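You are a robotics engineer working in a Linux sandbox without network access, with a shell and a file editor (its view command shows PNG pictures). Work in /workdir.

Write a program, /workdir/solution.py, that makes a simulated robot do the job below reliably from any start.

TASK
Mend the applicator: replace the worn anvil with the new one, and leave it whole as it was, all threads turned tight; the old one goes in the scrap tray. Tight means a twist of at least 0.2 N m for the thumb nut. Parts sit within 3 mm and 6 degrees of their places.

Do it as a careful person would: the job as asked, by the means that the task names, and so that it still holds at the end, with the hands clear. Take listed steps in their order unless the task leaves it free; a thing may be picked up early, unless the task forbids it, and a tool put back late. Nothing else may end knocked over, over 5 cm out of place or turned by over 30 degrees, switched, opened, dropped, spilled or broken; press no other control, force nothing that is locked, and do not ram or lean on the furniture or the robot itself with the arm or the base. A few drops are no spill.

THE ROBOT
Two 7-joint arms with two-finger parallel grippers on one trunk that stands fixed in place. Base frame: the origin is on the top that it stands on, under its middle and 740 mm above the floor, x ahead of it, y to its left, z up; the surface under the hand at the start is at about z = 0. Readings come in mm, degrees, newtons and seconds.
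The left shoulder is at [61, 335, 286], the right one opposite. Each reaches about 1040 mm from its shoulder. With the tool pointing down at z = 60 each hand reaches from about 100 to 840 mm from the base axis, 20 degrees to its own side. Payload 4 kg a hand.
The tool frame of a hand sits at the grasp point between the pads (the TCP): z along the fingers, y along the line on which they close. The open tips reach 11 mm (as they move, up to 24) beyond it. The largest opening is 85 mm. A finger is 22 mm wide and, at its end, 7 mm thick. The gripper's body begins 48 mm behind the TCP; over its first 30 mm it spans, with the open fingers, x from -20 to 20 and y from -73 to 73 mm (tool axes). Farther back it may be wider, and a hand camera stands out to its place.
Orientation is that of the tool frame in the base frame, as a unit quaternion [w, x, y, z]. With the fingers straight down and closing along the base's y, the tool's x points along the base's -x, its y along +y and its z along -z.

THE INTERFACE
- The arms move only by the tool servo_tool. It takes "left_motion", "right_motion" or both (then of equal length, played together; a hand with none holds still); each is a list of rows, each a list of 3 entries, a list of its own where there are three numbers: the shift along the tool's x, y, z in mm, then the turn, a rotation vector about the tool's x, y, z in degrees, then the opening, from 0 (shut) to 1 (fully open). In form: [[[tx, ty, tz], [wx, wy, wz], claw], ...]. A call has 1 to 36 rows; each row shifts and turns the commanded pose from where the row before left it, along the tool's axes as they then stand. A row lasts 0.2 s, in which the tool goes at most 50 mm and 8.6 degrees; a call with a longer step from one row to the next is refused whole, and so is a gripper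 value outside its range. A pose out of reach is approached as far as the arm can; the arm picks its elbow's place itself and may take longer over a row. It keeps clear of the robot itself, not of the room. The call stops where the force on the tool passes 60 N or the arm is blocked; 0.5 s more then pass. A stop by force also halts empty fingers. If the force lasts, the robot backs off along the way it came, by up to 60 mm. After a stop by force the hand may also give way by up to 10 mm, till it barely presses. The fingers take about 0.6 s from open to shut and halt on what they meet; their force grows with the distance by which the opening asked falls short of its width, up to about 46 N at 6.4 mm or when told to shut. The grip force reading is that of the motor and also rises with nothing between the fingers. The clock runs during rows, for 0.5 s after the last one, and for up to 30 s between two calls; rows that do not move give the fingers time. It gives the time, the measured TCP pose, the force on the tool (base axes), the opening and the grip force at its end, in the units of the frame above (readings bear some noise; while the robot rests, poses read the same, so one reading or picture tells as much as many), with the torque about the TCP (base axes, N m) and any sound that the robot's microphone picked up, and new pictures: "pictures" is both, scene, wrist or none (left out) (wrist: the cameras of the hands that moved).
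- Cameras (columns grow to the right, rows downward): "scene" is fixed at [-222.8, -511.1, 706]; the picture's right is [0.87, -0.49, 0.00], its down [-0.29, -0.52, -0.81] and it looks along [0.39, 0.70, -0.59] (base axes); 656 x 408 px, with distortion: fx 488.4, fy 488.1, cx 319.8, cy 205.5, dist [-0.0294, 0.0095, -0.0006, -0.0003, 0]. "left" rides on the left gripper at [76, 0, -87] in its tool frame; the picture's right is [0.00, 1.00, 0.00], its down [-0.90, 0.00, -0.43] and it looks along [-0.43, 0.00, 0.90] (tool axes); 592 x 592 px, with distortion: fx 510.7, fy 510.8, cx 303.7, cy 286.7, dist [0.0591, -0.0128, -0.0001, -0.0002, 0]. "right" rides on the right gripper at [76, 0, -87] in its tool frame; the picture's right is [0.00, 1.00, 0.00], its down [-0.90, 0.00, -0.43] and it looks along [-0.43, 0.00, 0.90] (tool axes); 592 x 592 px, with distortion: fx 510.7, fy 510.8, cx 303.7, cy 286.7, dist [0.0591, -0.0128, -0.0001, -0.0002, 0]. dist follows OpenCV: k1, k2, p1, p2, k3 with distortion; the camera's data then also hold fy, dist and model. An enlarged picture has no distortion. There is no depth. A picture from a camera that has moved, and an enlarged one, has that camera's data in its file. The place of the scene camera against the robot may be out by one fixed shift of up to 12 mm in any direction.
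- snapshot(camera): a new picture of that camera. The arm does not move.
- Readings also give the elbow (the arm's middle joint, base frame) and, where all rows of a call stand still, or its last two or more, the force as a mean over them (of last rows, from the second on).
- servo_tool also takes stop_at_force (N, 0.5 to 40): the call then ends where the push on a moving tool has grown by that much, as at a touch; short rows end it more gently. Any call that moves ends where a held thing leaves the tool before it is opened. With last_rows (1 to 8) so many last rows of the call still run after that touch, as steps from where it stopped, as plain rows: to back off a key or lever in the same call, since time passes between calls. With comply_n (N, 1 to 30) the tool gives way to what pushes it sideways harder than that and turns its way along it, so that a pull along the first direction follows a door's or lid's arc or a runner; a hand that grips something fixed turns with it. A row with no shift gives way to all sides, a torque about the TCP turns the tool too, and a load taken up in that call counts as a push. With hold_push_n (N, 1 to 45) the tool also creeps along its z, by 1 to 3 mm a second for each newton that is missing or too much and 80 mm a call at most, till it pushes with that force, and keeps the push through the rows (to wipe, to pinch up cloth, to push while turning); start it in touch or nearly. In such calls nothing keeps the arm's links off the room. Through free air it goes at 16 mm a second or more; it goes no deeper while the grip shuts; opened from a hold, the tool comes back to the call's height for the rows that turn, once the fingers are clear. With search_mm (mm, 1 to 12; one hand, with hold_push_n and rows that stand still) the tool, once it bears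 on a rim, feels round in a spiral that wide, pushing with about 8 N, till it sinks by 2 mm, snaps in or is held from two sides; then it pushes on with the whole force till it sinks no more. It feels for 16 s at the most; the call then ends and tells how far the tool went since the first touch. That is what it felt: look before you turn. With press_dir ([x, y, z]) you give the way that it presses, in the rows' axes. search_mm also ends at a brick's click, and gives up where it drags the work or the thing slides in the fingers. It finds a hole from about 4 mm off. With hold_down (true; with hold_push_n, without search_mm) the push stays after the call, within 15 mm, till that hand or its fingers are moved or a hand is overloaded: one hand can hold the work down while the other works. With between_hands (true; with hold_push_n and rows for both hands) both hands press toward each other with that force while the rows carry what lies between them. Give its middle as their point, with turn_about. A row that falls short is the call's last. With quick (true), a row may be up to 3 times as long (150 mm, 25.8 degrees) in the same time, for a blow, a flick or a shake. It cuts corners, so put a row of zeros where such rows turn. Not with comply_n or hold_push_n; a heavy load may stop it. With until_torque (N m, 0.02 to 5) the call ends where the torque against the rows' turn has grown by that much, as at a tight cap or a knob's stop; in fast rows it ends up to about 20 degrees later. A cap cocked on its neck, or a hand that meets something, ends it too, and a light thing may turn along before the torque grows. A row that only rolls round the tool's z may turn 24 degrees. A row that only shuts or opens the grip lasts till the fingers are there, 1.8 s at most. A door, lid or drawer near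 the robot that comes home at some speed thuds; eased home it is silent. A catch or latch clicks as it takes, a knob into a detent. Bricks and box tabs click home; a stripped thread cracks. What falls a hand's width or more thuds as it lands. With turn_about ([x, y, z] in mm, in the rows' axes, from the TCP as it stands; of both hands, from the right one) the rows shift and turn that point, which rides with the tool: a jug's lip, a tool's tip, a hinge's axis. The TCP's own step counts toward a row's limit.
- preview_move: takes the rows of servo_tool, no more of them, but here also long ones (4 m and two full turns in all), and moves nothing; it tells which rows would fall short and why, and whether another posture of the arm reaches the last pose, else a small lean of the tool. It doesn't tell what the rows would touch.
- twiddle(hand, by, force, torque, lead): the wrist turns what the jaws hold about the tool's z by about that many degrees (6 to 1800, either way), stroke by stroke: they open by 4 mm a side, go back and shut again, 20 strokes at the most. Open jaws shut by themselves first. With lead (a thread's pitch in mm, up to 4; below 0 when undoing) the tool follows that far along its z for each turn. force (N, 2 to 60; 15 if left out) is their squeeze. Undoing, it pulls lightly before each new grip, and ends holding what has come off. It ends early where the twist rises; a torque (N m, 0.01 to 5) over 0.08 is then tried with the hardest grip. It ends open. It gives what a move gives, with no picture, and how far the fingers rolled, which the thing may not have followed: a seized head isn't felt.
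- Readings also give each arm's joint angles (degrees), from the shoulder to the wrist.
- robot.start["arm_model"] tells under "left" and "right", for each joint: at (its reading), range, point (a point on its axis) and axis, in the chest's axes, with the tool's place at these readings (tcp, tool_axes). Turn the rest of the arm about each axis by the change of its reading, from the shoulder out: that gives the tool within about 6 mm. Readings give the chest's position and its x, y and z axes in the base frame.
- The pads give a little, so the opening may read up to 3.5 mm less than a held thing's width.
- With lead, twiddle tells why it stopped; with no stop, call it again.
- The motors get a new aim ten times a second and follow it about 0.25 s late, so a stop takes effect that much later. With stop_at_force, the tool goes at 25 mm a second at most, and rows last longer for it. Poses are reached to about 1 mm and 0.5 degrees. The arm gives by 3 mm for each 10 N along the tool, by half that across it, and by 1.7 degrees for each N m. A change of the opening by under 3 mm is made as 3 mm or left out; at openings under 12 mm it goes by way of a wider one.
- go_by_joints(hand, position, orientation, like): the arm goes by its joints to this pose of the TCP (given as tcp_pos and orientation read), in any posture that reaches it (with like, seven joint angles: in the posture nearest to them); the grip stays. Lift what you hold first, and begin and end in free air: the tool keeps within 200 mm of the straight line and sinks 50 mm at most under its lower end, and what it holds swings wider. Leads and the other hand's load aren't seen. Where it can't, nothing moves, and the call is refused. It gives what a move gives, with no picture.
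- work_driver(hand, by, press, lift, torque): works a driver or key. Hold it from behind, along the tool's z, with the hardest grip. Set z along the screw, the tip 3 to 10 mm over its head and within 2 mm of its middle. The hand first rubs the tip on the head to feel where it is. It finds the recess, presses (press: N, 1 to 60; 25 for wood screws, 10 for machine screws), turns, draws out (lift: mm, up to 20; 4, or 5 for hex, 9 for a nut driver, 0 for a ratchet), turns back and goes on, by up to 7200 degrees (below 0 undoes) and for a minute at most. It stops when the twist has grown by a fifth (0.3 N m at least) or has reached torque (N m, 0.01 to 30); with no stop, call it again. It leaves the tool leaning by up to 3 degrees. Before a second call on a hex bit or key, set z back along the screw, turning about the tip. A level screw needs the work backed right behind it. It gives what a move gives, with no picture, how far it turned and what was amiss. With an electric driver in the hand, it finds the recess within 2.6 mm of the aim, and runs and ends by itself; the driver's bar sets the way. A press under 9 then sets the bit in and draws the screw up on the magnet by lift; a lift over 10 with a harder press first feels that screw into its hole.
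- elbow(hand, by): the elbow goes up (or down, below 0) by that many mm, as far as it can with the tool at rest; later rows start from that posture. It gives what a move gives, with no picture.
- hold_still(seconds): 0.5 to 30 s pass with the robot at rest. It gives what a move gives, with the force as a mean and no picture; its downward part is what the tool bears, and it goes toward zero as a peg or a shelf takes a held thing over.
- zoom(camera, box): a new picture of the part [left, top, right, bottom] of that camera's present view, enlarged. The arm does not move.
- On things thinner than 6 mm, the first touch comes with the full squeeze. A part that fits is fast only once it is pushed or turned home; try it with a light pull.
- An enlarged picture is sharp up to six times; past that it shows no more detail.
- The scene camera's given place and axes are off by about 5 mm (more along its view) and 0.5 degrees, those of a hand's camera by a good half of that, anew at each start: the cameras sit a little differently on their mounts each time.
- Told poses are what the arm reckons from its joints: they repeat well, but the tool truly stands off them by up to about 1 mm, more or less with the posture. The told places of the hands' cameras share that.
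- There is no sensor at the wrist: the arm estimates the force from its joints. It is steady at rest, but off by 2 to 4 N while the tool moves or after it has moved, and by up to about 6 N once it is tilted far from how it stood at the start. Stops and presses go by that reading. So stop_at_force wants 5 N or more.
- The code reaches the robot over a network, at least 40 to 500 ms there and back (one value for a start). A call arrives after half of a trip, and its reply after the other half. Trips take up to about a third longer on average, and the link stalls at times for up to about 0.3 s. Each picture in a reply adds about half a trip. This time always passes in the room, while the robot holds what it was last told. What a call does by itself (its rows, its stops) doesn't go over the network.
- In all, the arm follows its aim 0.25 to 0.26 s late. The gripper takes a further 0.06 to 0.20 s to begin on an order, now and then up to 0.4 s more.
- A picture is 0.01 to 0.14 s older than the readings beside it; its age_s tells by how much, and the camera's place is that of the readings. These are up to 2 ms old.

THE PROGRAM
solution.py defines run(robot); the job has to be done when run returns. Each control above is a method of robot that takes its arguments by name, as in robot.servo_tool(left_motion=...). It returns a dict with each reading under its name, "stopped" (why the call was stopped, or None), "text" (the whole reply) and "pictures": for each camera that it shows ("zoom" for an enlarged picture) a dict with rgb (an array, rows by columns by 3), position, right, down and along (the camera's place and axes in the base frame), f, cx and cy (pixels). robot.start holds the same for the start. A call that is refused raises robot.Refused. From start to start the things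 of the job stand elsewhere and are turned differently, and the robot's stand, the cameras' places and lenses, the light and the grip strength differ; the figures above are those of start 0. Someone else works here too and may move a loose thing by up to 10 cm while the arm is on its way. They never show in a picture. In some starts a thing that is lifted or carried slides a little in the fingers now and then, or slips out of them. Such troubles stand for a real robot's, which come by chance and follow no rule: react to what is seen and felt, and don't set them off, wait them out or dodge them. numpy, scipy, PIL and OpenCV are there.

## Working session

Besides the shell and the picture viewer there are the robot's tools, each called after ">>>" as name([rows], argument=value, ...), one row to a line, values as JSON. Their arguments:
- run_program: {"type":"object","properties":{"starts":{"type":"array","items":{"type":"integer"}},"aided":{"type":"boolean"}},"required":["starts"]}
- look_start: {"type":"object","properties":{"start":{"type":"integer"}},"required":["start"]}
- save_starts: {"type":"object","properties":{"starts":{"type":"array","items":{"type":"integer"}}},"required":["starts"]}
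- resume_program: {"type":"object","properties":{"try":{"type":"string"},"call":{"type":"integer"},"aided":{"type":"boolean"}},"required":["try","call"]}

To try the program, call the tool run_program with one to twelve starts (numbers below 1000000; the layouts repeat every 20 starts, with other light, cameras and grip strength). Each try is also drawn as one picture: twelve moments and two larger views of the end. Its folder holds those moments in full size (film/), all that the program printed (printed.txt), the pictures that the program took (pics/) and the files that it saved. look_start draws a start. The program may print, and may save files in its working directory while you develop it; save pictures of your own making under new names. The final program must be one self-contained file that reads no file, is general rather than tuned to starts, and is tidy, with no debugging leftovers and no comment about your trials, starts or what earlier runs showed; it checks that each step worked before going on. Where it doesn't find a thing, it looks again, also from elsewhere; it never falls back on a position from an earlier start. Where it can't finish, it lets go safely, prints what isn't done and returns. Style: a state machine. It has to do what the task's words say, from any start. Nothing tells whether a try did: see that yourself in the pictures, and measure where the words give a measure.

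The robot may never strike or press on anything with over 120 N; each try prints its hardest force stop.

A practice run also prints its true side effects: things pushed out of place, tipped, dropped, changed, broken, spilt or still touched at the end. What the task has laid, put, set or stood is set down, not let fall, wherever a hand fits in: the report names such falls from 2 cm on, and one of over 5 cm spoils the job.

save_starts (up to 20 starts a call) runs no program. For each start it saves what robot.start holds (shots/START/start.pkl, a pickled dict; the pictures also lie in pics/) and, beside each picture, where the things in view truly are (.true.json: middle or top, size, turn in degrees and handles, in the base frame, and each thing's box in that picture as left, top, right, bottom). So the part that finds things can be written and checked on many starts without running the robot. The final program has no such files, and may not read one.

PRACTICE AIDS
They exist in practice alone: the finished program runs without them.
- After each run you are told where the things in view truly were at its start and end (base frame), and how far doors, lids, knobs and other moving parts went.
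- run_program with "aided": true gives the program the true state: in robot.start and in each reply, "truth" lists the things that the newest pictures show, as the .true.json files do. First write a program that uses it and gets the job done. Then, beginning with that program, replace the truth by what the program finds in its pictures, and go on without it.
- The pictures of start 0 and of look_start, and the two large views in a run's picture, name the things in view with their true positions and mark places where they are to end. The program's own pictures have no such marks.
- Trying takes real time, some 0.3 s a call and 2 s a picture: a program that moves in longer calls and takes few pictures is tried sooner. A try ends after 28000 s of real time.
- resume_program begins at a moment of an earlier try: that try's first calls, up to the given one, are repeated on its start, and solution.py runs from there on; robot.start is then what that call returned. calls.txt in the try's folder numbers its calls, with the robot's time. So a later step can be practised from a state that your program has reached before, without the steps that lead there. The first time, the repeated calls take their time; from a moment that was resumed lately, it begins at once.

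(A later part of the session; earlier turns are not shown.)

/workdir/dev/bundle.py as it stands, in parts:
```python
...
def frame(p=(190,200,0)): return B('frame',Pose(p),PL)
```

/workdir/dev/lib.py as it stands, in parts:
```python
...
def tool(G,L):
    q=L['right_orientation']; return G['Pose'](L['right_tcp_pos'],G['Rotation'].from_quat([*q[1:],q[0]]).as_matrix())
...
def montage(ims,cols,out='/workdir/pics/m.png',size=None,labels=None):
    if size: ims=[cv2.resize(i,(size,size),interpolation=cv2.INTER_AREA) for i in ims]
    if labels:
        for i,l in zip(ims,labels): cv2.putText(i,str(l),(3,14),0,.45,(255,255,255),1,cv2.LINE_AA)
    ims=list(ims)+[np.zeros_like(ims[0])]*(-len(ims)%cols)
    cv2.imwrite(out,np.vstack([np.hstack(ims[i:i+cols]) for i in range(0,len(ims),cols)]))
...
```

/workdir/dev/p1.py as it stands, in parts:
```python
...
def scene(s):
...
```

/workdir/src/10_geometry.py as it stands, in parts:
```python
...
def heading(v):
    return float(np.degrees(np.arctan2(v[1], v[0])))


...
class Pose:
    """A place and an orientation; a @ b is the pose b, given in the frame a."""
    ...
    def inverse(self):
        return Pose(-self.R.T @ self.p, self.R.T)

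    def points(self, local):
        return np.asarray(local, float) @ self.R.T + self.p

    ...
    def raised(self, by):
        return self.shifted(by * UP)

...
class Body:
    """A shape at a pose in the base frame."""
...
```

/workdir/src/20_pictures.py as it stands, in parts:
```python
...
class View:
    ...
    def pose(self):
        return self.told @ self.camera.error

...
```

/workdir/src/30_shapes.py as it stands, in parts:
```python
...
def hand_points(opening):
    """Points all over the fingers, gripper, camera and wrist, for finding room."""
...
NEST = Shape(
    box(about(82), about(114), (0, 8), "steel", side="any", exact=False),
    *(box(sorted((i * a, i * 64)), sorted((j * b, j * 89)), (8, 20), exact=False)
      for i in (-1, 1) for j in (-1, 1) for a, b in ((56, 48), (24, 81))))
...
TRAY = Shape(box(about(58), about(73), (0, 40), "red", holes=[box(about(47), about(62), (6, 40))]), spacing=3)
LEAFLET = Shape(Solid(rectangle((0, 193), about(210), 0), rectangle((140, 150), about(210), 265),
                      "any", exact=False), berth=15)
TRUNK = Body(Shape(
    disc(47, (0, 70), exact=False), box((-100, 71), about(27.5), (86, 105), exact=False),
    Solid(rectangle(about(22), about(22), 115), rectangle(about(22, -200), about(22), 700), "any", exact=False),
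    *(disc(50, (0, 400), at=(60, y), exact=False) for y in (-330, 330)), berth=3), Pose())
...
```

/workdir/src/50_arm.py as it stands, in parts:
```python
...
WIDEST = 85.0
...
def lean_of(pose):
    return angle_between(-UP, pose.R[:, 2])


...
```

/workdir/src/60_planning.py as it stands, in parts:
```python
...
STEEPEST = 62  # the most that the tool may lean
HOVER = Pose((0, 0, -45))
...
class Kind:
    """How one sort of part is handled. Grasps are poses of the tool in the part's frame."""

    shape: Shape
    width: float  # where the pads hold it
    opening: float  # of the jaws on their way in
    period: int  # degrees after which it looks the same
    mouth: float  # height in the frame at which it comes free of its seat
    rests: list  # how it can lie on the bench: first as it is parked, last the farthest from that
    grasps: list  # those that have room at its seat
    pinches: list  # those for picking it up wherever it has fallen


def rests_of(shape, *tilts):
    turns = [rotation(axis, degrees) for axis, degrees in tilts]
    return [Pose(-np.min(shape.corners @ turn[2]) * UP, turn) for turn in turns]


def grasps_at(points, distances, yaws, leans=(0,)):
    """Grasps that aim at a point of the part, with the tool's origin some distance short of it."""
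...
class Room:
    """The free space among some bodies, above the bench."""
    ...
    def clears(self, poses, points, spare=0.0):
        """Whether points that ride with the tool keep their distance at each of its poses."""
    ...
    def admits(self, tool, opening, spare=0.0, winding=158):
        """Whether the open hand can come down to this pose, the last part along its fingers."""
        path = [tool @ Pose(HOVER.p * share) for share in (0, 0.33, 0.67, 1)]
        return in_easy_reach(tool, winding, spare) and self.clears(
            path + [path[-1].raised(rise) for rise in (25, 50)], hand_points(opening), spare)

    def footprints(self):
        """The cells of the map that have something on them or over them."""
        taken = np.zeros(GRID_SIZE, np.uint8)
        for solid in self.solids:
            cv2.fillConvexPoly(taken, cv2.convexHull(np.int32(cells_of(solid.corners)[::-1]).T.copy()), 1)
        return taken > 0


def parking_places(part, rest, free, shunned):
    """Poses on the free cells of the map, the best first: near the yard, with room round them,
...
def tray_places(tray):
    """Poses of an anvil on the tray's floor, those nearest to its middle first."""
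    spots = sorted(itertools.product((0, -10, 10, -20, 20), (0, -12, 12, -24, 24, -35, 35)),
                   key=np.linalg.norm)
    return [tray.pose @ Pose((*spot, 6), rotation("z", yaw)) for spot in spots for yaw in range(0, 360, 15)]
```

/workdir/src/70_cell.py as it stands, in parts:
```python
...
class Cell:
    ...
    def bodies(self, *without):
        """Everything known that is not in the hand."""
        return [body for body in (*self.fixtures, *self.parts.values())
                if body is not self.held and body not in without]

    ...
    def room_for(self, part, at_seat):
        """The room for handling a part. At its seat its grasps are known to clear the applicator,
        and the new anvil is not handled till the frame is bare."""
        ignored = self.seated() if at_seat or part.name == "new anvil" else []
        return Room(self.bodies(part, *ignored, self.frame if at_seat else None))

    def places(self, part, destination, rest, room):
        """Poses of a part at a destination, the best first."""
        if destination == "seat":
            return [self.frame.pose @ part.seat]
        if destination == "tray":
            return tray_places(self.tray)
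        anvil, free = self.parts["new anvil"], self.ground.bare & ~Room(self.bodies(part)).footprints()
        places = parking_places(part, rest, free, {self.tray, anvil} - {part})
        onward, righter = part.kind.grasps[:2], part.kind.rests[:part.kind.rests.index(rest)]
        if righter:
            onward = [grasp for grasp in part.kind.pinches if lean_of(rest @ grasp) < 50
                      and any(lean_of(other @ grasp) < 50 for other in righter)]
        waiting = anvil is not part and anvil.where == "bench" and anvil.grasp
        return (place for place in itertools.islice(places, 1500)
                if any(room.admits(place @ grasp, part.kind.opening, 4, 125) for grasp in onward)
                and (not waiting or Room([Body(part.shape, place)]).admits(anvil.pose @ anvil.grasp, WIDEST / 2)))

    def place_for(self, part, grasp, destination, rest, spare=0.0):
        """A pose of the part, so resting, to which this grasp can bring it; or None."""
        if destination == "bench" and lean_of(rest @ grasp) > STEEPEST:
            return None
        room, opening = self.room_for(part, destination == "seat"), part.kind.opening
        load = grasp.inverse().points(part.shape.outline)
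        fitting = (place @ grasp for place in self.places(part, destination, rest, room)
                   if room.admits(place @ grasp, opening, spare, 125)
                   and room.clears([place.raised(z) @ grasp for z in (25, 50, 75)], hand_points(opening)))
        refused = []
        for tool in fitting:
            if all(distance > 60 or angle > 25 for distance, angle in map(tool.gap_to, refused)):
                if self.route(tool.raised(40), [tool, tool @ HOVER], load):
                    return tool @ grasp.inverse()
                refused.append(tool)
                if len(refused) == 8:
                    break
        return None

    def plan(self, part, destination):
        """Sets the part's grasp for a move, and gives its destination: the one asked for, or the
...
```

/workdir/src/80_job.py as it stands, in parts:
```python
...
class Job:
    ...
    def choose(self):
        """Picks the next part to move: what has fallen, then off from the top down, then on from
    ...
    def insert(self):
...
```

```bash
cd /workdir && for f in dev/spy.py dev/dbg.py dev/rp.py dev/p1.py dev/mk.py dev/lib.py dev/lg.sh; do echo "## $f"; cat $f; done; ls runs | tail -20
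```

```text
## dev/spy.py
# ---- dev only: logging wrapper
import pickle, time
np.set_printoptions(suppress=True, precision=1, linewidth=200)
def log(*a):
    with open('log.txt', 'a') as f: print(*a, file=f)
class Spy:
    def __init__(s, robot):
        s.r = robot; s.start = robot.start; s.Refused = robot.Refused; s.n = 0; s.truth = robot.start.get('truth', []); s.t0 = time.time(); s.width = robot.start['right_gripper_width']
    def __getattr__(s, name):
        def call(**kw):
            s.n += 1
            try: r = getattr(s.r, name)(**kw)
            except s.Refused as e:
                log(f'  #{s.n} {name} REFUSED {e}'); raise
            if name == 'preview_move':
                if 'every row' not in r['text']: log(f'  #{s.n} preview', r['text'][:200].replace('\n', ' '))
            elif name in ('zoom', 'snapshot'):
                s.truth = r.get('truth', []); p = dict(r['pictures'].get('zoom') or r['pictures'][kw['camera']]); rgb = p.pop('rgb')
                s.pic = s.n
                pickle.dump({'pic': p, 'jpg': cv2.imencode('.jpg', rgb[..., ::-1], [cv2.IMWRITE_JPEG_QUALITY, 97])[1], 'truth': s.truth, 'width': s.width}, open(f'v{s.n:04d}.pkl', 'wb'))
                log(f'  #{s.n} zoom', kw.get('box'))
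            else:
                h = 'left' if 'left_motion' in kw or kw.get('hand') == 'left' else 'right'
                s.width = r['right_gripper_width']; c = coordinates(pose_in(r, h)); extra = {k: v for k, v in kw.items() if 'motion' not in k and k != 'hand'}
                log(f'  #{s.n} t{r["time"]:.0f} {name[:5]}{len(kw.get(h + "_motion", []))} {extra or ""}', c, 'F', np.array(r[h + '_wrist_force']), 'Tz %.2f' % r[h + '_wrist_torque'][2], 'w', r[h + '_gripper_width'], r[h + '_finger_force'],
                    'j', np.round(r[h + '_joint angles']).astype(int), 'e', np.round(r[h + '_elbow']).astype(int), r['stopped'] or '')
                more = [l for l in r['text'].split('\n') if not l.startswith(('stopped in', 'left_', 'right_', 'time', 'chest', 'right joints', 'left joints', 'truth'))]
                if more: log('     TEXT', ' | '.join(more)[:300])
            return r
        return call
STATES = 'prepare survey choose plan approach take unscrew lift carry set_down insert screw_on tighten release recover search inspect finish give_up'.split()
## dev/dbg.py
# ---- dev only: tracing
TRUTH = {'worn anvil': 'worn anvil', 'new anvil': 'new anvil', 'keeper': 'anvil keeper', 'guide': 'terminal guide', 'far nut': 'thumb nut', 'near nut': 'thumb nut', 'ram': 'applicator ram'}
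SHAPES = {id(v): k for k, v in globals().items() if isinstance(v, Shape)}
def pstr(P):
    return f'{P.p} yaw {heading(P.R[:, 0]):.2f} tilt {np.degrees(P.R[:2, 2])}'
_fit, _agreement = fit, agreement
def fit(views, body, others, spread, axes=Pose()):
    before = body.pose; s = _fit(views, body, others, spread, axes)
    d = Pose(before.points(body.shape.middle), axes.R).inverse().points(body.middle); r = axes.R.T @ before.R @ before.turn_to(body.pose)
    log(f'    fit {SHAPES.get(id(body.shape), "?")} sup {s:.2f} moved {np.round(d, 2).tolist()} {np.round(r, 2).tolist()} ->', pstr(body.pose))
    return s
def agreement(views, body, others):
    a = _agreement(views, body, others); log(f'    agree {a:.2f}'); return a
def dump(job, name):
    c, a = job.cell, job.arm; P = lambda p: None if p is None else (p.p, p.R)
    d = dict(state=name, call=job.robot.n, parts={n: (P(p.pose), p.where, P(p.grasp)) for n, p in c.parts.items()}, held=c.held and c.held.name, hold=P(c.hold),
             fixtures=[(SHAPES.get(id(b.shape)), P(b.pose)) for b in c.fixtures[1:]], bare=c.ground and np.packbits(c.ground.bare), bench=c.ground and np.packbits(c.ground.bench),
             error=P(a.camera.error), gain=a.camera.gain, mount=P(a.mount), aim=P(a.aim), opening=a.opening, lens={k: v for k, v in a.lens.items() if k != 'rgb'},
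             part=job.part and job.part.name, destination=job.destination, goal=P(job.goal))
    pickle.dump(d, open(f's{job.robot.n:04d}_{name}.pkl', 'wb'))
def traced(name, f):
    def state(job, *a):
        log(f'== {name} {job.part and job.part.name} -> {job.destination} (call {job.robot.n}, real {time.time() - job.robot.t0:.0f})')
        if job.part:
            T = [t for t in job.robot.truth if t['name'] == TRUTH[job.part.name] and 'centre' in t]
            if T:
                t = min(T, key=lambda t: np.linalg.norm(t['centre'] - job.part.middle)); log('   TRUE', t['centre'], (t['yaw'] + 270) % 360 - 180, t['tilt'], 'mine', job.part.middle)
        dump(job, name)
        try: return f(job, *a)
        except Setback as e:
            log('!! SETBACK', name, e); raise
    state.__name__ = name; return state
for _n in STATES:
    if hasattr(Job, _n): setattr(Job, _n, traced(_n, getattr(Job, _n)))
def run(robot):
    job = Job(Spy(robot))
    if 'RESUME' in globals(): resume(job)
    else: job.run()
def resume(job):
    import base64
    d = pickle.loads(base64.b64decode(RESUME)); c, a = job.cell, job.arm; P = lambda t: None if t is None else Pose(*t)
    job.robot.n = d['call']; a.camera.error, a.camera.gain, a.mounts, a.aim, a.opening = P(d['error']), d['gain'], [P(d['mount'])] * 20, P(d['aim']), d['opening']
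    a.lens = {**d['lens'], 'rgb': np.zeros((592, 592, 3))}
    c.fixtures = [TRUNK] + [Body(globals()[n], P(p)) for n, p in d['fixtures']]
    for b in c.fixtures:
        if b.shape is FRAME: c.frame = b
        if b.shape is TRAY: c.tray = b
    for n, (p, w, g) in d['parts'].items(): c.parts[n] = Part(n, P(p), w); c.parts[n].grasp = P(g)
    for n, more in d.get('more', {}).items(): c.parts[n].__dict__.update(more)
    c.held = d['held'] and c.parts[d['held']]; c.hold = P(d['hold'])
    g = c.ground = Ground([]); n = GRID_SIZE.prod(); g.bare = np.unpackbits(d['bare'])[:n].reshape(GRID_SIZE) > 0; g.bench = np.unpackbits(d['bench'])[:n].reshape(GRID_SIZE)
    job.part, job.destination, job.goal = d['part'] and c.parts[d['part']], d['destination'], P(d['goal'])
    job.prepare = getattr(job, d['state']); job.run()
## dev/rp.py
# replay helpers
import sys,os; sys.path.insert(0,'/workdir/dev')
from lib import *
G=load(); globals().update({k:v for k,v in G.items() if not k.startswith('__')})
def PP(t): return None if t is None else Pose(*t)
def state(run,call):
    f=[f for f in sorted(glob.glob(f'/workdir/runs/{run}/s[0-9]*.pkl'),key=lambda f:(f.split('/')[-1][:5],os.path.getmtime(f))) if int(f.split('/')[-1][1:5])<call][-1]; d=pickle.load(open(f,'rb'))
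    class A: pass
    a=A(); a.camera=Camera(); a.camera.error=PP(d['error']); a.camera.gain=d['gain']; a.mount=PP(d['mount']); a.aim=PP(d['aim']); a.opening=d['opening']; a.reaches=lambda p:True
    c=Cell(a); c.fixtures=[TRUNK]+[Body(G[n],PP(p)) for n,p in d['fixtures']]
    for b in c.fixtures:
        if b.shape is FRAME: c.frame=b
        if b.shape is TRAY: c.tray=b
    for n,(p,w,g) in d['parts'].items(): c.parts[n]=Part(n,PP(p),w); c.parts[n].grasp=PP(g)
    c.held=d['held'] and c.parts[d['held']]; c.hold=PP(d['hold']); c.d=d
    if d['bare'] is not None:
        g=c.ground=Ground([]); n=GRID_SIZE.prod(); g.bare=np.unpackbits(d['bare'])[:n].reshape(GRID_SIZE)>0; g.bench=np.unpackbits(d['bench'])[:n].reshape(GRID_SIZE)
    return c
def pic(run,call,c,width=None):
    d=pickle.load(open(f'/workdir/runs/{run}/v{call:04d}.pkl','rb')); v=View({**d['pic'],'rgb':cv2.imdecode(d['jpg'],1)[...,::-1]},c.arm.camera); v.truth=d['truth']
    c.arm.aim=v.told@c.arm.mount.inverse(); v.near_bodies=[Body(fingers_shape(round(width or d.get('width',85))),c.arm.aim)]
    if c.held: c.held.pose=c.arm.aim@c.hold; v.near_bodies.append(Body(c.held.shape,c.held.pose))
    return v
def calls(run): return [int(f[-8:-4]) for f in sorted(glob.glob(f'/workdir/runs/{run}/v*.pkl'))]
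def raw(v,gamma=.75): return (255*(np.clip(v.raw[::-1,::-1,::-1],0,255)/255)**gamma).astype(np.uint8).copy()
def wire(v,bodies,near=True):
    im=raw(v)[::-1,::-1].copy(); g=np.stack(np.meshgrid(*map(np.arange,v.size)),-1).reshape(-1,2)
    dist,which,col,nrm=trace(list(bodies)+(v.near_bodies if near else []),v.pose.p,v.rays(g)); k=(which*50+np.round(nrm@[3,5,7]/3)).reshape(v.size[::-1])
    e=(k!=np.roll(k,1,0))|(k!=np.roll(k,1,1)); im[e]=(0,255,255); return im[::-1,::-1].copy()
def pstr(P): return f'{P.p} yaw {heading(P.R[:, 0]):.2f} tilt {np.degrees(P.R[:2, 2])}'
if __name__=='__main__':
    run=sys.argv[1]; ims=[]; L=[]
    for a in sys.argv[2:]:
        if '_' in a: run=a; continue
        n=int(a.rstrip('r')); c=state(run,n+ (1 if a.endswith('n') else 0)); v=pic(run,n,c); ims.append(raw(v) if a.endswith('r') else wire(v,c.bodies()[1:])); L.append(f'{run} {a}')
    os.system('rm -f /workdir/pics/m.png'); montage(ims,min(len(ims),4),size=400 if len(ims)>3 else 500,labels=L)
## dev/p1.py
import sys; sys.path.insert(0,'/workdir/dev')
import c1, time
from c1 import truth_scene, view_of, dirname
from lib import *
G=load(); globals().update({k:v for k,v in G.items() if not k.startswith('__')})
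class FakeArm:
    def __init__(s): s.aim=downward((200,60,340),-90); s.opening=85
    def reaches(s,poses): return True
def scene(s):
    T=truth_scene(s); job=Job.__new__(Job); job.arm=FakeArm(); c=job.cell=Cell(job.arm); cam=c1.Camera()
    V=[view_of(f'{dirname(s)}/{n}',cam) for n in('sC','sA','sB') if glob.glob(f'/workdir/runs/{dirname(s)}/{n}.pkl')]; cam.balance(V); c.ground=c1.Ground(V)
    P=lambda b:Pose(b.pose.p,b.pose.R)
    c.frame=Body(FRAME,P(T[0])); c.tray=Body(TRAY,P(T[8])); c.fixtures=[TRUNK,Body(LEAFLET,P(T[9])),c.frame,Body(NEST,P(T[0])),c.tray]
    for n in KINDS:
        p=c.parts[n]=Part(n,Pose(),'seat'); p.pose=c.frame.pose@p.seat
    c.parts['new anvil'].pose=P(T[10]); c.parts['new anvil'].where='bench'
    return job
def draw(job,label):
    c=job.cell; h=Room(c.bodies()).footprints()*40.; im=np.full((*h.shape,3),255,np.uint8); im[~c.ground.bare]=(200,200,255); im[h>0]=np.clip(220-h[h>0,None]*1.5,0,255)
    for n,p in c.parts.items():
        if p.where!='seat':
            r,k=cells_of(p.pose.points(p.shape.outline)); im[r,k]={'ram':(255,0,0),'guide':(0,160,255),'keeper':(0,0,0),'new anvil':(0,200,0),'worn anvil':(0,0,255)}.get(n,(200,0,200))
    im=im[50:230,80:330][::-1,::-1].copy(); im=cv2.resize(im,None,fx=1.5,fy=1.5,interpolation=cv2.INTER_NEAREST); cv2.putText(im,label,(3,14),0,.5,(0,0,200),1); return im
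if __name__=='__main__':
  for s in map(int,sys.argv[1:]):
    job=scene(s); c=job.cell; out=[]; t0=time.time(); im=None
    try:
        job.arm.opening=30; job.part=c.parts['new anvil']; c.plan(job.part,'seat')
        for k in range(16):
            if job.choose()==job.finish: break
            want=job.destination; job.arm.opening=job.part.kind.opening; job.plan(); p=job.part; tool=p.pose@p.grasp; job.arm.aim=tool
            c.held,c.hold,p.where=p,p.grasp.inverse(),'hand'; job.arm.aim=tool.raised(50); goal=c.place_for(p,p.grasp,job.destination)
            assert c.route(goal.raised(40)@p.grasp),'route'
            p.pose,p.where,c.held=goal,job.destination,None; job.arm.aim=goal@p.grasp@HOVER
            if 'anvil' in p.name: a,b=coordinates(tool),coordinates(goal@p.grasp); out.append(f'{p.name[:3]}>{job.destination} lean{np.hypot(*a[3:5]):.0f} y{a[5]:.0f}>{b[5]:.0f}')
            if p.where=='tray': im=draw(job,str(s%20))
    except (Setback,AssertionError) as e: out.append('FAIL '+job.part.name+' '+str(e))
    cv2.imwrite(f'/tmp/plan{s%20:02d}.png',draw(job,str(s%20)) if im is None else im); print(s%20,'%.0fs'%(time.time()-t0),'; '.join(out),flush=True)
## dev/mk.py
import sys; sys.path.insert(0,'/workdir/dev')
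from lib import source
upto=sys.argv[1]; open('/workdir/solution.py','w').write(source(upto)+''.join('\n\n'+open(f'/workdir/dev/{n}.py').read() for n in sys.argv[2:]))
import py_compile; py_compile.compile('/workdir/solution.py',cfile='/tmp/x.pyc',doraise=True)
## dev/lib.py
import glob,pickle,numpy as np,cv2,sys
np.set_printoptions(suppress=True,precision=2,linewidth=200)
def source(upto='99'): return '\n\n'.join(open(f).read() for f in sorted(glob.glob('/workdir/src/*.py')) if f.split('/')[-1][:2]<=upto)
def load(upto='99'):
    G={}; exec(compile(source(upto),'sol','exec'),G); return G
def rd(n):
    f=n if n.endswith('.pkl') else glob.glob('/workdir/runs/'+n.split('/')[0]+('_start0/' if '_' not in n.split('/')[0] else '/')+n.split('/')[1]+'.pkl')[0]
    r=pickle.load(open(f,'rb')); pic=r['pictures'].get('zoom') or r['pictures'].get('right')
    if pic is not None and np.any(pic.get('dist',0)):
        K=np.array([[pic['f'],0,pic['cx']],[0,pic['f'],pic['cy']],[0,0,1]]); K2=K.copy(); K2[0,0]=K2[1,1]=pic['f']*1.02
        m=cv2.initUndistortRectifyMap(K,np.array(pic['dist'],float),None,K2,(592,592),cv2.CV_32FC1)
        pic={**pic,'rgb':cv2.remap(np.ascontiguousarray(pic['rgb']),*m,cv2.INTER_CUBIC,borderMode=cv2.BORDER_REPLICATE),'f':K2[0,0],'dist':0}
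    return r,pic,r.get('last',r)
def tool(G,L):
    q=L['right_orientation']; return G['Pose'](L['right_tcp_pos'],G['Rotation'].from_quat([*q[1:],q[0]]).as_matrix())
def overlay(view,edges,k=1,gain=1.5):
    im=np.clip(view.raw[...,::-1]*gain,0,255).astype(np.uint8); im=cv2.resize(im,None,fx=k,fy=k,interpolation=cv2.INTER_CUBIC)
    for e in edges:
        g=np.maximum(.9,.22*e.scale)[:,None]*1.5; m=np.max(e.strengths*np.exp(-.5*(e.offsets/g)**2),1) if e.count else []
        for p,s in zip(e.pixels,m):
            q=np.round(((p+.5)*k-.5)*16).astype(int); cv2.circle(im,tuple(map(int,q)),12,(0,255,255) if s>.4 else (255,0,255),-1,cv2.LINE_AA,4)
    return im[::-1,::-1].copy()
def montage(ims,cols,out='/workdir/pics/m.png',size=None,labels=None):
    if size: ims=[cv2.resize(i,(size,size),interpolation=cv2.INTER_AREA) for i in ims]
    if labels:
        for i,l in zip(ims,labels): cv2.putText(i,str(l),(3,14),0,.45,(255,255,255),1,cv2.LINE_AA)
    ims=list(ims)+[np.zeros_like(ims[0])]*(-len(ims)%cols)
    cv2.imwrite(out,np.vstack([np.hstack(ims[i:i+cols]) for i in range(0,len(ims),cols)]))
import functools
@functools.lru_cache(None)
def _mount(folder):
    from scipy.spatial.transform import Rotation as Ro
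    ps,Rs=[],[]
    for f in sorted(glob.glob(folder+'/*.pkl'))[:30]:
        r,pic,L=rd(f)
        if pic is None or 'right_orientation' not in L: continue
        q=L['right_orientation']; R=Ro.from_quat([*q[1:],q[0]]).as_matrix()
        ps.append(R.T@(pic['position']-np.array(L['right_tcp_pos']))); Rs.append(R.T@np.c_[pic['right'],pic['down'],pic['along']])
    return np.mean(ps,0),Ro.from_matrix(np.array(Rs)).mean().as_matrix()
def mount(G,name):
    s=name.split('/')[0]; return G['Pose'](*_mount('/workdir/runs/'+(s if '_' in s else '008_start0')))
## dev/lg.sh
#!/bin/bash
# lg.sh run [from-pattern] [n lines]
sed -E 's/stopped in row ([0-9]+) \(right hand\): /R\1 /; s/the force on the tool changed by as much as was asked/TOUCH/; s/ +/ /g; s/\[ /[/g; s/ \]/]/g; s/\{.stop_at_force.: ([0-9.]+)\}/f\1/; s/-0\.0([],])/0\1/g; s/ e \[[^]]*\]//' /workdir/runs/$1/log.txt | { if [ -n "$2" ]; then sed -n "/$2/,\$p"; else cat; fi; } | head -${3:-60} | cut -c1-${W:-190}
012_start10
012_start11
012_start14
012_start17
012_start5
012_start6
013_start1
013_start7
014_start1
014_start17
014_start5
014_start7
015_start41
015_start42
015_start44
015_start45
015_start47
015_start48
015_start52
015_start57
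```

```bash
cd /workdir && python - <<'E'
import re
s=open('dev/dbg.py').read()
s=s.replace("part=job.part and job.part.name, destination","more={n: dict(home=p.home) for n, p in c.parts.items()}, part=job.part and job.part.name, destination")
s=s.replace("        if b.shape is TRAY: c.tray = b\n","        if b.shape is TRAY: c.tray = b\n        if b.shape is NEST: c.nest = b\n")
open('dev/dbg.py','w').write(s)
s=open('dev/rp.py').read()
s=s.replace("        if b.shape is TRAY: c.tray=b\n","        if b.shape is TRAY: c.tray=b\n        if b.shape is NEST: c.nest=b\n")
s=s.replace("    c.held=d['held'] and","    for n,m in d.get('more',{}).items(): c.parts[n].__dict__.update(m)\n    c.held=d['held'] and")
open('dev/rp.py','w').write(s)
s=open('dev/p1.py').read()
s=s.replace("c.fixtures=[TRUNK,Body(LEAFLET,P(T[9])),c.frame,Body(NEST,P(T[0])),c.tray]","c.nest=Body(NEST,P(T[0])); c.fixtures=[TRUNK,Body(LEAFLET,P(T[9])),c.frame,c.nest,c.tray]; job.moves=0; job.part=None")
s=s.replace("c.parts['new anvil'].where='bench'","c.parts['new anvil'].where='bench'; c.parts['new anvil'].home=False")
s=s.replace("goal=c.place_for(p,p.grasp,job.destination)","goal=c.place_for(p,p.grasp,job.destination,p.kind.rests[0],4) or c.place_for(p,p.grasp,job.destination,p.kind.rests[0],0)")
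s=s.replace("p.pose,p.where,c.held=goal,job.destination,None;","p.pose,p.where,c.held=goal,job.destination,None; p.home=p.where=='seat';")
s=s.replace("for k in range(16)","for k in range(20)")
open('dev/p1.py','w').write(s)
E
export OMP_NUM_THREADS=1; cd dev; (timeout 550 python p1.py 20 21 22 23 24 25 26 27 28 29 > /tmp/pa.txt 2>&1 &) ; timeout 550 python p1.py 30 31 32 33 34 35 36 37 38 39 > /tmp/pb.txt 2>&1; sleep 5; cat /tmp/pa.txt /tmp/pb.txt
```

```text
0 3s wor>tray lean15 y-0>-180; new>seat lean15 y-158>-0
1 3s wor>tray lean15 y-0>-180; new>seat lean0 y-112>-0
2 4s wor>tray lean15 y-0>-180; new>seat lean0 y-180>-0
3 4s wor>tray lean15 y0>-120; new>seat lean0 y-194>-0
4 4s wor>tray lean15 y-0>-180; new>seat lean0 y-172>-0
5 4s wor>tray lean15 y-0>-180; new>seat lean15 y21>-0
6 4s wor>tray lean15 y0>-120; new>bench lean0 y-163>-255; new>seat lean0 y-165>-0
7 4s wor>tray lean22 y-0>-120; new>seat lean0 y-199>0
8 4s wor>tray lean15 y-0>-180; new>seat lean0 y14>-0
9 4s wor>tray lean15 y-0>-180; new>seat lean0 y-133>-0
10 4s wor>tray lean15 y0>-120; new>seat lean0 y-131>-0
11 4s wor>tray lean15 y0>-135; new>seat lean0 y-159>0
12 3s wor>tray lean15 y-0>-180; new>seat lean0 y-159>-0
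13 4s wor>tray lean15 y0>-120; new>seat lean0 y-197>-0
14 3s wor>tray lean15 y-0>-180; new>seat lean15 y63>-0
15 2s FAIL keeper no grasp of the keeper has room
16 4s wor>tray lean15 y0>-135; new>bench lean0 y-171>-240; new>seat lean0 y-150>0
17 4s wor>tray lean15 y0>-120; new>seat lean22 y46>-180
18 4s wor>tray lean15 y-0>-180; new>seat lean0 y-102>-0
19 4s wor>tray lean15 y-0>-180; new>seat lean0 y14>-0
```

```bash
cd /workdir/dev && rm -f ../pics/m.png && python - <<'E'
from lib import *
ims=[cv2.imread(f'/tmp/plan{k:02d}.png') for k in range(20)]
montage(ims,5)
E
```

```text
(no output)
```

View /workdir/pics/m.png

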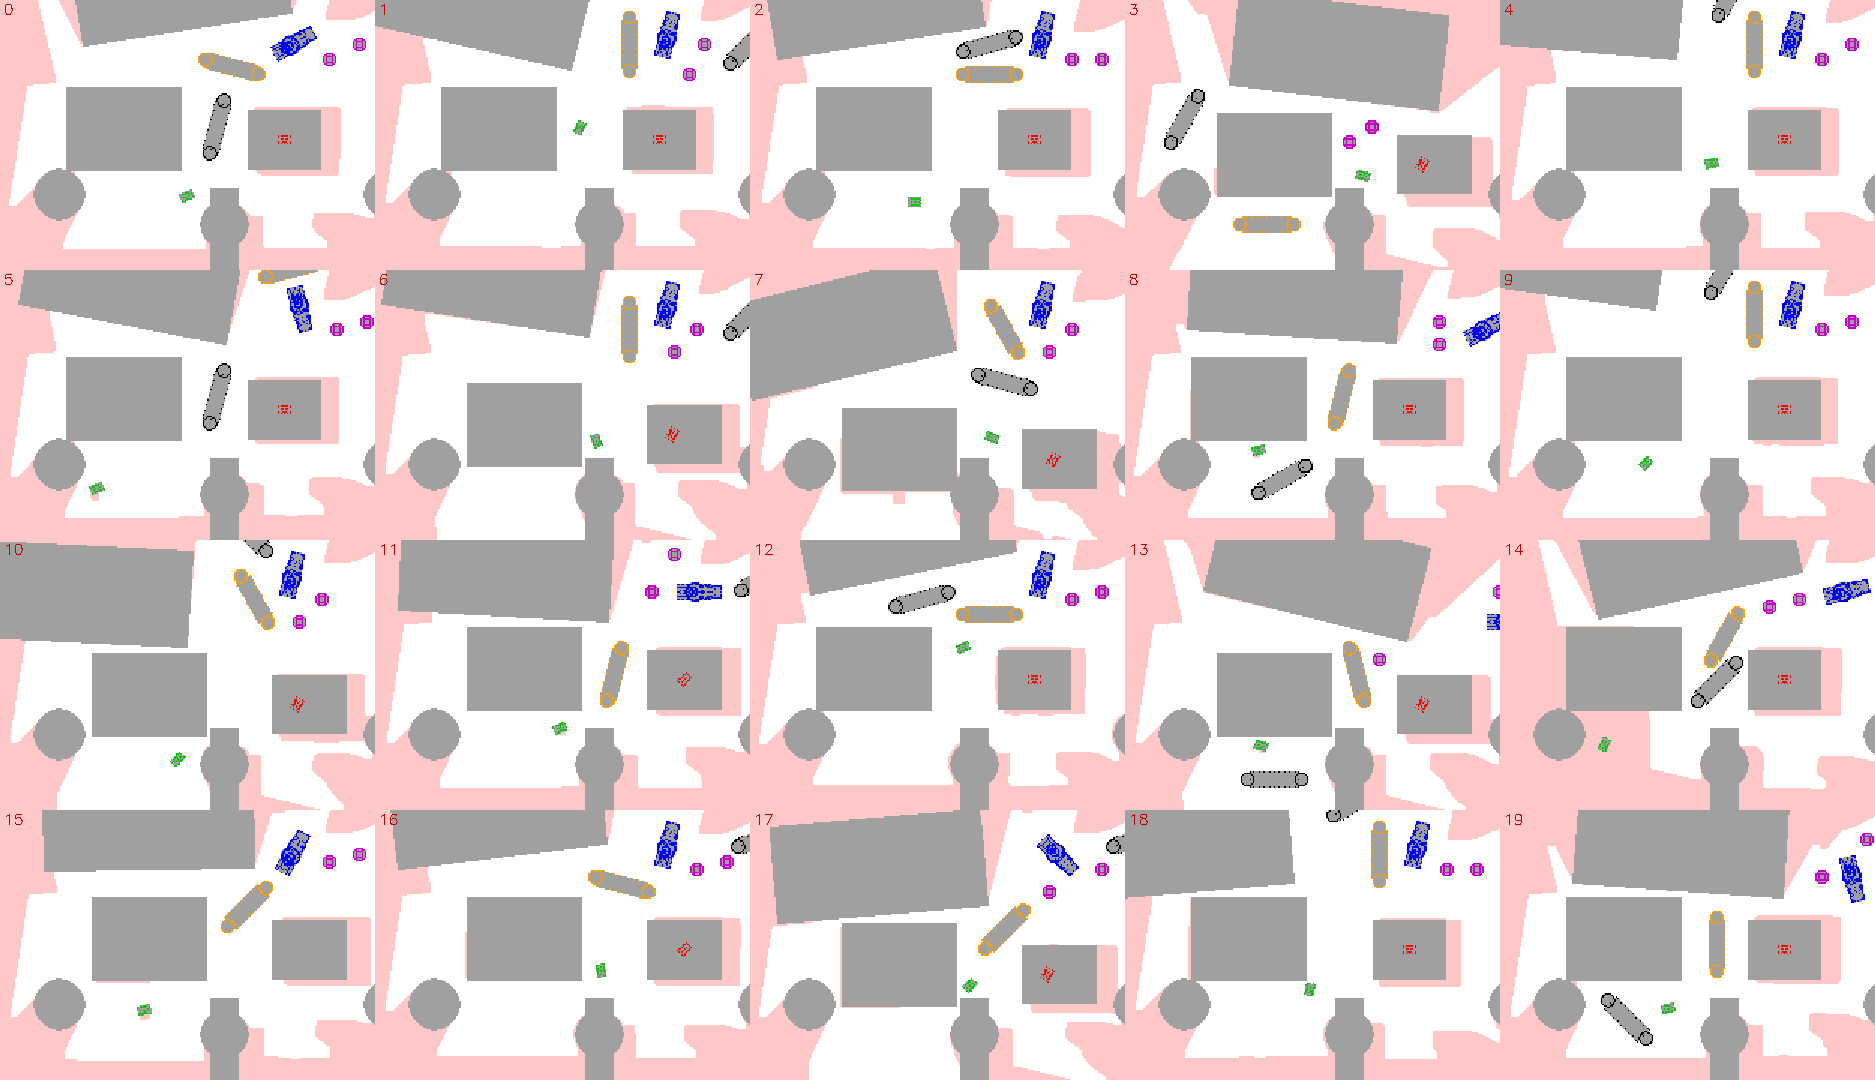

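```bash
cd /workdir/dev && export OMP_NUM_THREADS=1 && cat > /tmp/t1.py <<'E'
import sys; sys.path.insert(0,'/workdir/dev')
from p1 import *
import itertools
for s in map(int,sys.argv[1:]):
    job=scene(s); c=job.cell
    job.arm.opening=30; job.part=c.parts['new anvil']; c.plan(job.part,'seat')
    for k in range(4):
        job.choose(); job.plan(); p=job.part; tool=p.pose@p.grasp
        c.held,c.hold,p.where=p,p.grasp.inverse(),'hand'; job.arm.aim=tool.raised(50); goal=c.place_for(p,p.grasp,job.destination,p.kind.rests[0],4)
        p.pose,p.where,c.held=goal,job.destination,None; job.arm.aim=goal@p.grasp@HOVER
    p=c.parts['keeper']; room=c.room_for(p,False); g=p.kind.grasps[0]
    anvil, free = c.parts["new anvil"], c.ground.bare & ~Room(c.bodies(p)).footprints()
    P=list(parking_places(p,Pose(),free,{c.tray,anvil})); print(len(P))
    ok=[(k,pl.p[:2].round().tolist(),round(heading(pl.R[:,0]))) for k,pl in enumerate(P) if room.admits(pl@g,39,4,125)]
    print(len(ok),ok[:20])
E
python /tmp/t1.py 35 23 33 39
```

```text
2261
56 [(1822, [-15.0, 150.0], 0), (1828, [210.0, 330.0], 60), (1831, [-15.0, 135.0], 0), (1835, [195.0, 330.0], 60), (1838, [-15.0, 165.0], 0), (1848, [195.0, 345.0], 60), (1863, [210.0, 315.0], -105), (1875, [195.0, 315.0], 105), (1901, [225.0, 315.0], -105), (1903, [225.0, 330.0], 60), (1911, [210.0, 345.0], 60), (1915, [195.0, 315.0], 90), (1918, [240.0, 315.0], -105), (1920, [-15.0, 135.0], 15), (1927, [195.0, 330.0], 75), (1939, [210.0, 315.0], -90), (1940, [210.0, 315.0], 90), (1951, [210.0, 330.0], 75), (1960, [0.0, 210.0], -30), (1984, [-15.0, 180.0], -15)]
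506
58 [(135, [210.0, 330.0], 60), (136, [225.0, 315.0], 60), (138, [210.0, 315.0], -105), (143, [225.0, 315.0], -120), (145, [240.0, 315.0], -120), (148, [225.0, 330.0], 45), (149, [195.0, 330.0], 60), (154, [-60.0, 135.0], 0), (163, [195.0, 345.0], 60), (164, [240.0, 330.0], 45), (166, [-60.0, 120.0], 0), (175, [210.0, 315.0], -120), (180, [225.0, 315.0], 75), (193, [210.0, 300.0], 90), (194, [195.0, 315.0], 105), (195, [225.0, 315.0], -105), (210, [240.0, 315.0], -105), (211, [225.0, 330.0], 60), (215, [210.0, 345.0], 60), (227, [-45.0, 120.0], 0)]
1535
206 [(674, [-30.0, 150.0], 0), (690, [-30.0, 150.0], 15), (699, [-30.0, 165.0], 0), (705, [-45.0, 150.0], 0), (713, [-30.0, 165.0], 15), (720, [-30.0, 180.0], 0), (723, [-45.0, 165.0], 0), (738, [255.0, 300.0], 45), (739, [-30.0, 180.0], -15), (744, [-45.0, 135.0], 0), (745, [240.0, 315.0], 45), (746, [-30.0, 195.0], 0), (751, [-45.0, 180.0], 0), (756, [255.0, 300.0], 30), (758, [-30.0, 180.0], 15), (760, [-30.0, 195.0], -15), (766, [-30.0, 210.0], 0), (768, [-45.0, 195.0], 0), (781, [-45.0, 210.0], 0), (783, [-15.0, 135.0], 30)]
935
64 [(615, [30.0, 195.0], -45), (616, [0.0, 195.0], 0), (620, [15.0, 180.0], -30), (622, [15.0, 195.0], -30), (623, [30.0, 210.0], 45), (625, [-15.0, 135.0], 0), (626, [0.0, 180.0], -15), (627, [0.0, 210.0], 0), (628, [-15.0, 150.0], 0), (629, [0.0, 195.0], -15), (635, [-15.0, 165.0], 0), (637, [30.0, 180.0], -60), (640, [-15.0, 180.0], 0), (647, [30.0, 195.0], -60), (649, [-15.0, 195.0], 0), (652, [30.0, 210.0], 60), (653, [30.0, 180.0], 120), (654, [-15.0, 210.0], 0), (655, [0.0, 210.0], -15), (657, [30.0, 225.0], 60)]
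```

```bash
cd /workdir && python - <<'E'
s=open('src/70_cell.py').read()
old=s[s.index('    def places(self, part'):s.index('        refused = []')]
new='''    def places(self, part, destination, rest):
        """Poses of a part at a destination, the best first."""
        if destination == "seat":
            return [self.frame.pose @ part.seat]
        if destination == "tray":
            return tray_places(self.tray)
        free = self.ground.bare & ~Room(self.bodies(part)).footprints()
        return parking_places(part, rest, free, {self.tray, self.parts["new anvil"]} - {part})

    def leaves_room(self, part, place, rest, room):
        """Whether, with a part parked there, both it and the new anvil can still be taken."""
        kind, anvil = part.kind, self.parts["new anvil"]
        if anvil is not part and anvil.where == "bench" and anvil.grasp:
            if not Room([Body(part.shape, place)]).admits(anvil.pose @ anvil.grasp, WIDEST / 2):
                return False
        onward = kind.turning_grasps(rest) or kind.grasps[:2]
        return any(room.admits(place @ grasp, kind.opening, 4, 125) for grasp in onward)

    def place_for(self, part, grasp, destination, rest, spare=0.0):
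        """A pose of the part, so resting, to which this grasp can bring it; or None."""
        if destination == "bench" and lean_of(rest @ grasp) > STEEPEST:
            return None
        room, opening = self.room_for(part, destination == "seat"), part.kind.opening
        load = grasp.inverse().points(part.shape.outline)
        fitting = (place @ grasp for place in itertools.islice(self.places(part, destination, rest), 5000)
                   if room.admits(place @ grasp, opening, spare, 125)
                   and room.clears([place.raised(z) @ grasp for z in (25, 50, 75)], hand_points(opening))
                   and (destination != "bench" or self.leaves_room(part, place, rest, room)))
'''
s=s.replace(old,new); open('src/70_cell.py','w').write(s)
s=open('src/60_planning.py').read()
s=s.replace('''    pinches: list  # those for picking it up wherever it has fallen

''','''    pinches: list  # those for picking it up wherever it has fallen

    def turning_grasps(self, rest):
        """The pinches that can turn it from this rest to one nearer to the parked one."""
        better = self.rests[:self.rests.index(rest)]
        return [grasp for grasp in self.pinches if better and lean_of(rest @ grasp) < 50
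                and any(lean_of(other @ grasp) < 50 for other in better)]

''')
open('src/60_planning.py','w').write(s)
E
export OMP_NUM_THREADS=1; cd dev; python p1.py 35 23 33 39 26 36; cd ..; python dev/mk.py 99 spy dbg
```

```text
15 3s wor>tray lean15 y0>-135; new>seat lean0 y9>0
3 4s wor>tray lean15 y0>-120; new>seat lean0 y-194>-0
13 4s wor>tray lean15 y0>-120; new>seat lean0 y-197>-0
19 4s wor>tray lean15 y-0>-180; new>seat lean0 y14>-0
6 4s wor>tray lean15 y0>-120; new>bench lean0 y-163>-255; new>seat lean0 y-165>-0
16 4s wor>tray lean15 y0>-135; new>bench lean0 y-171>-240; new>seat lean0 y-150>0
```

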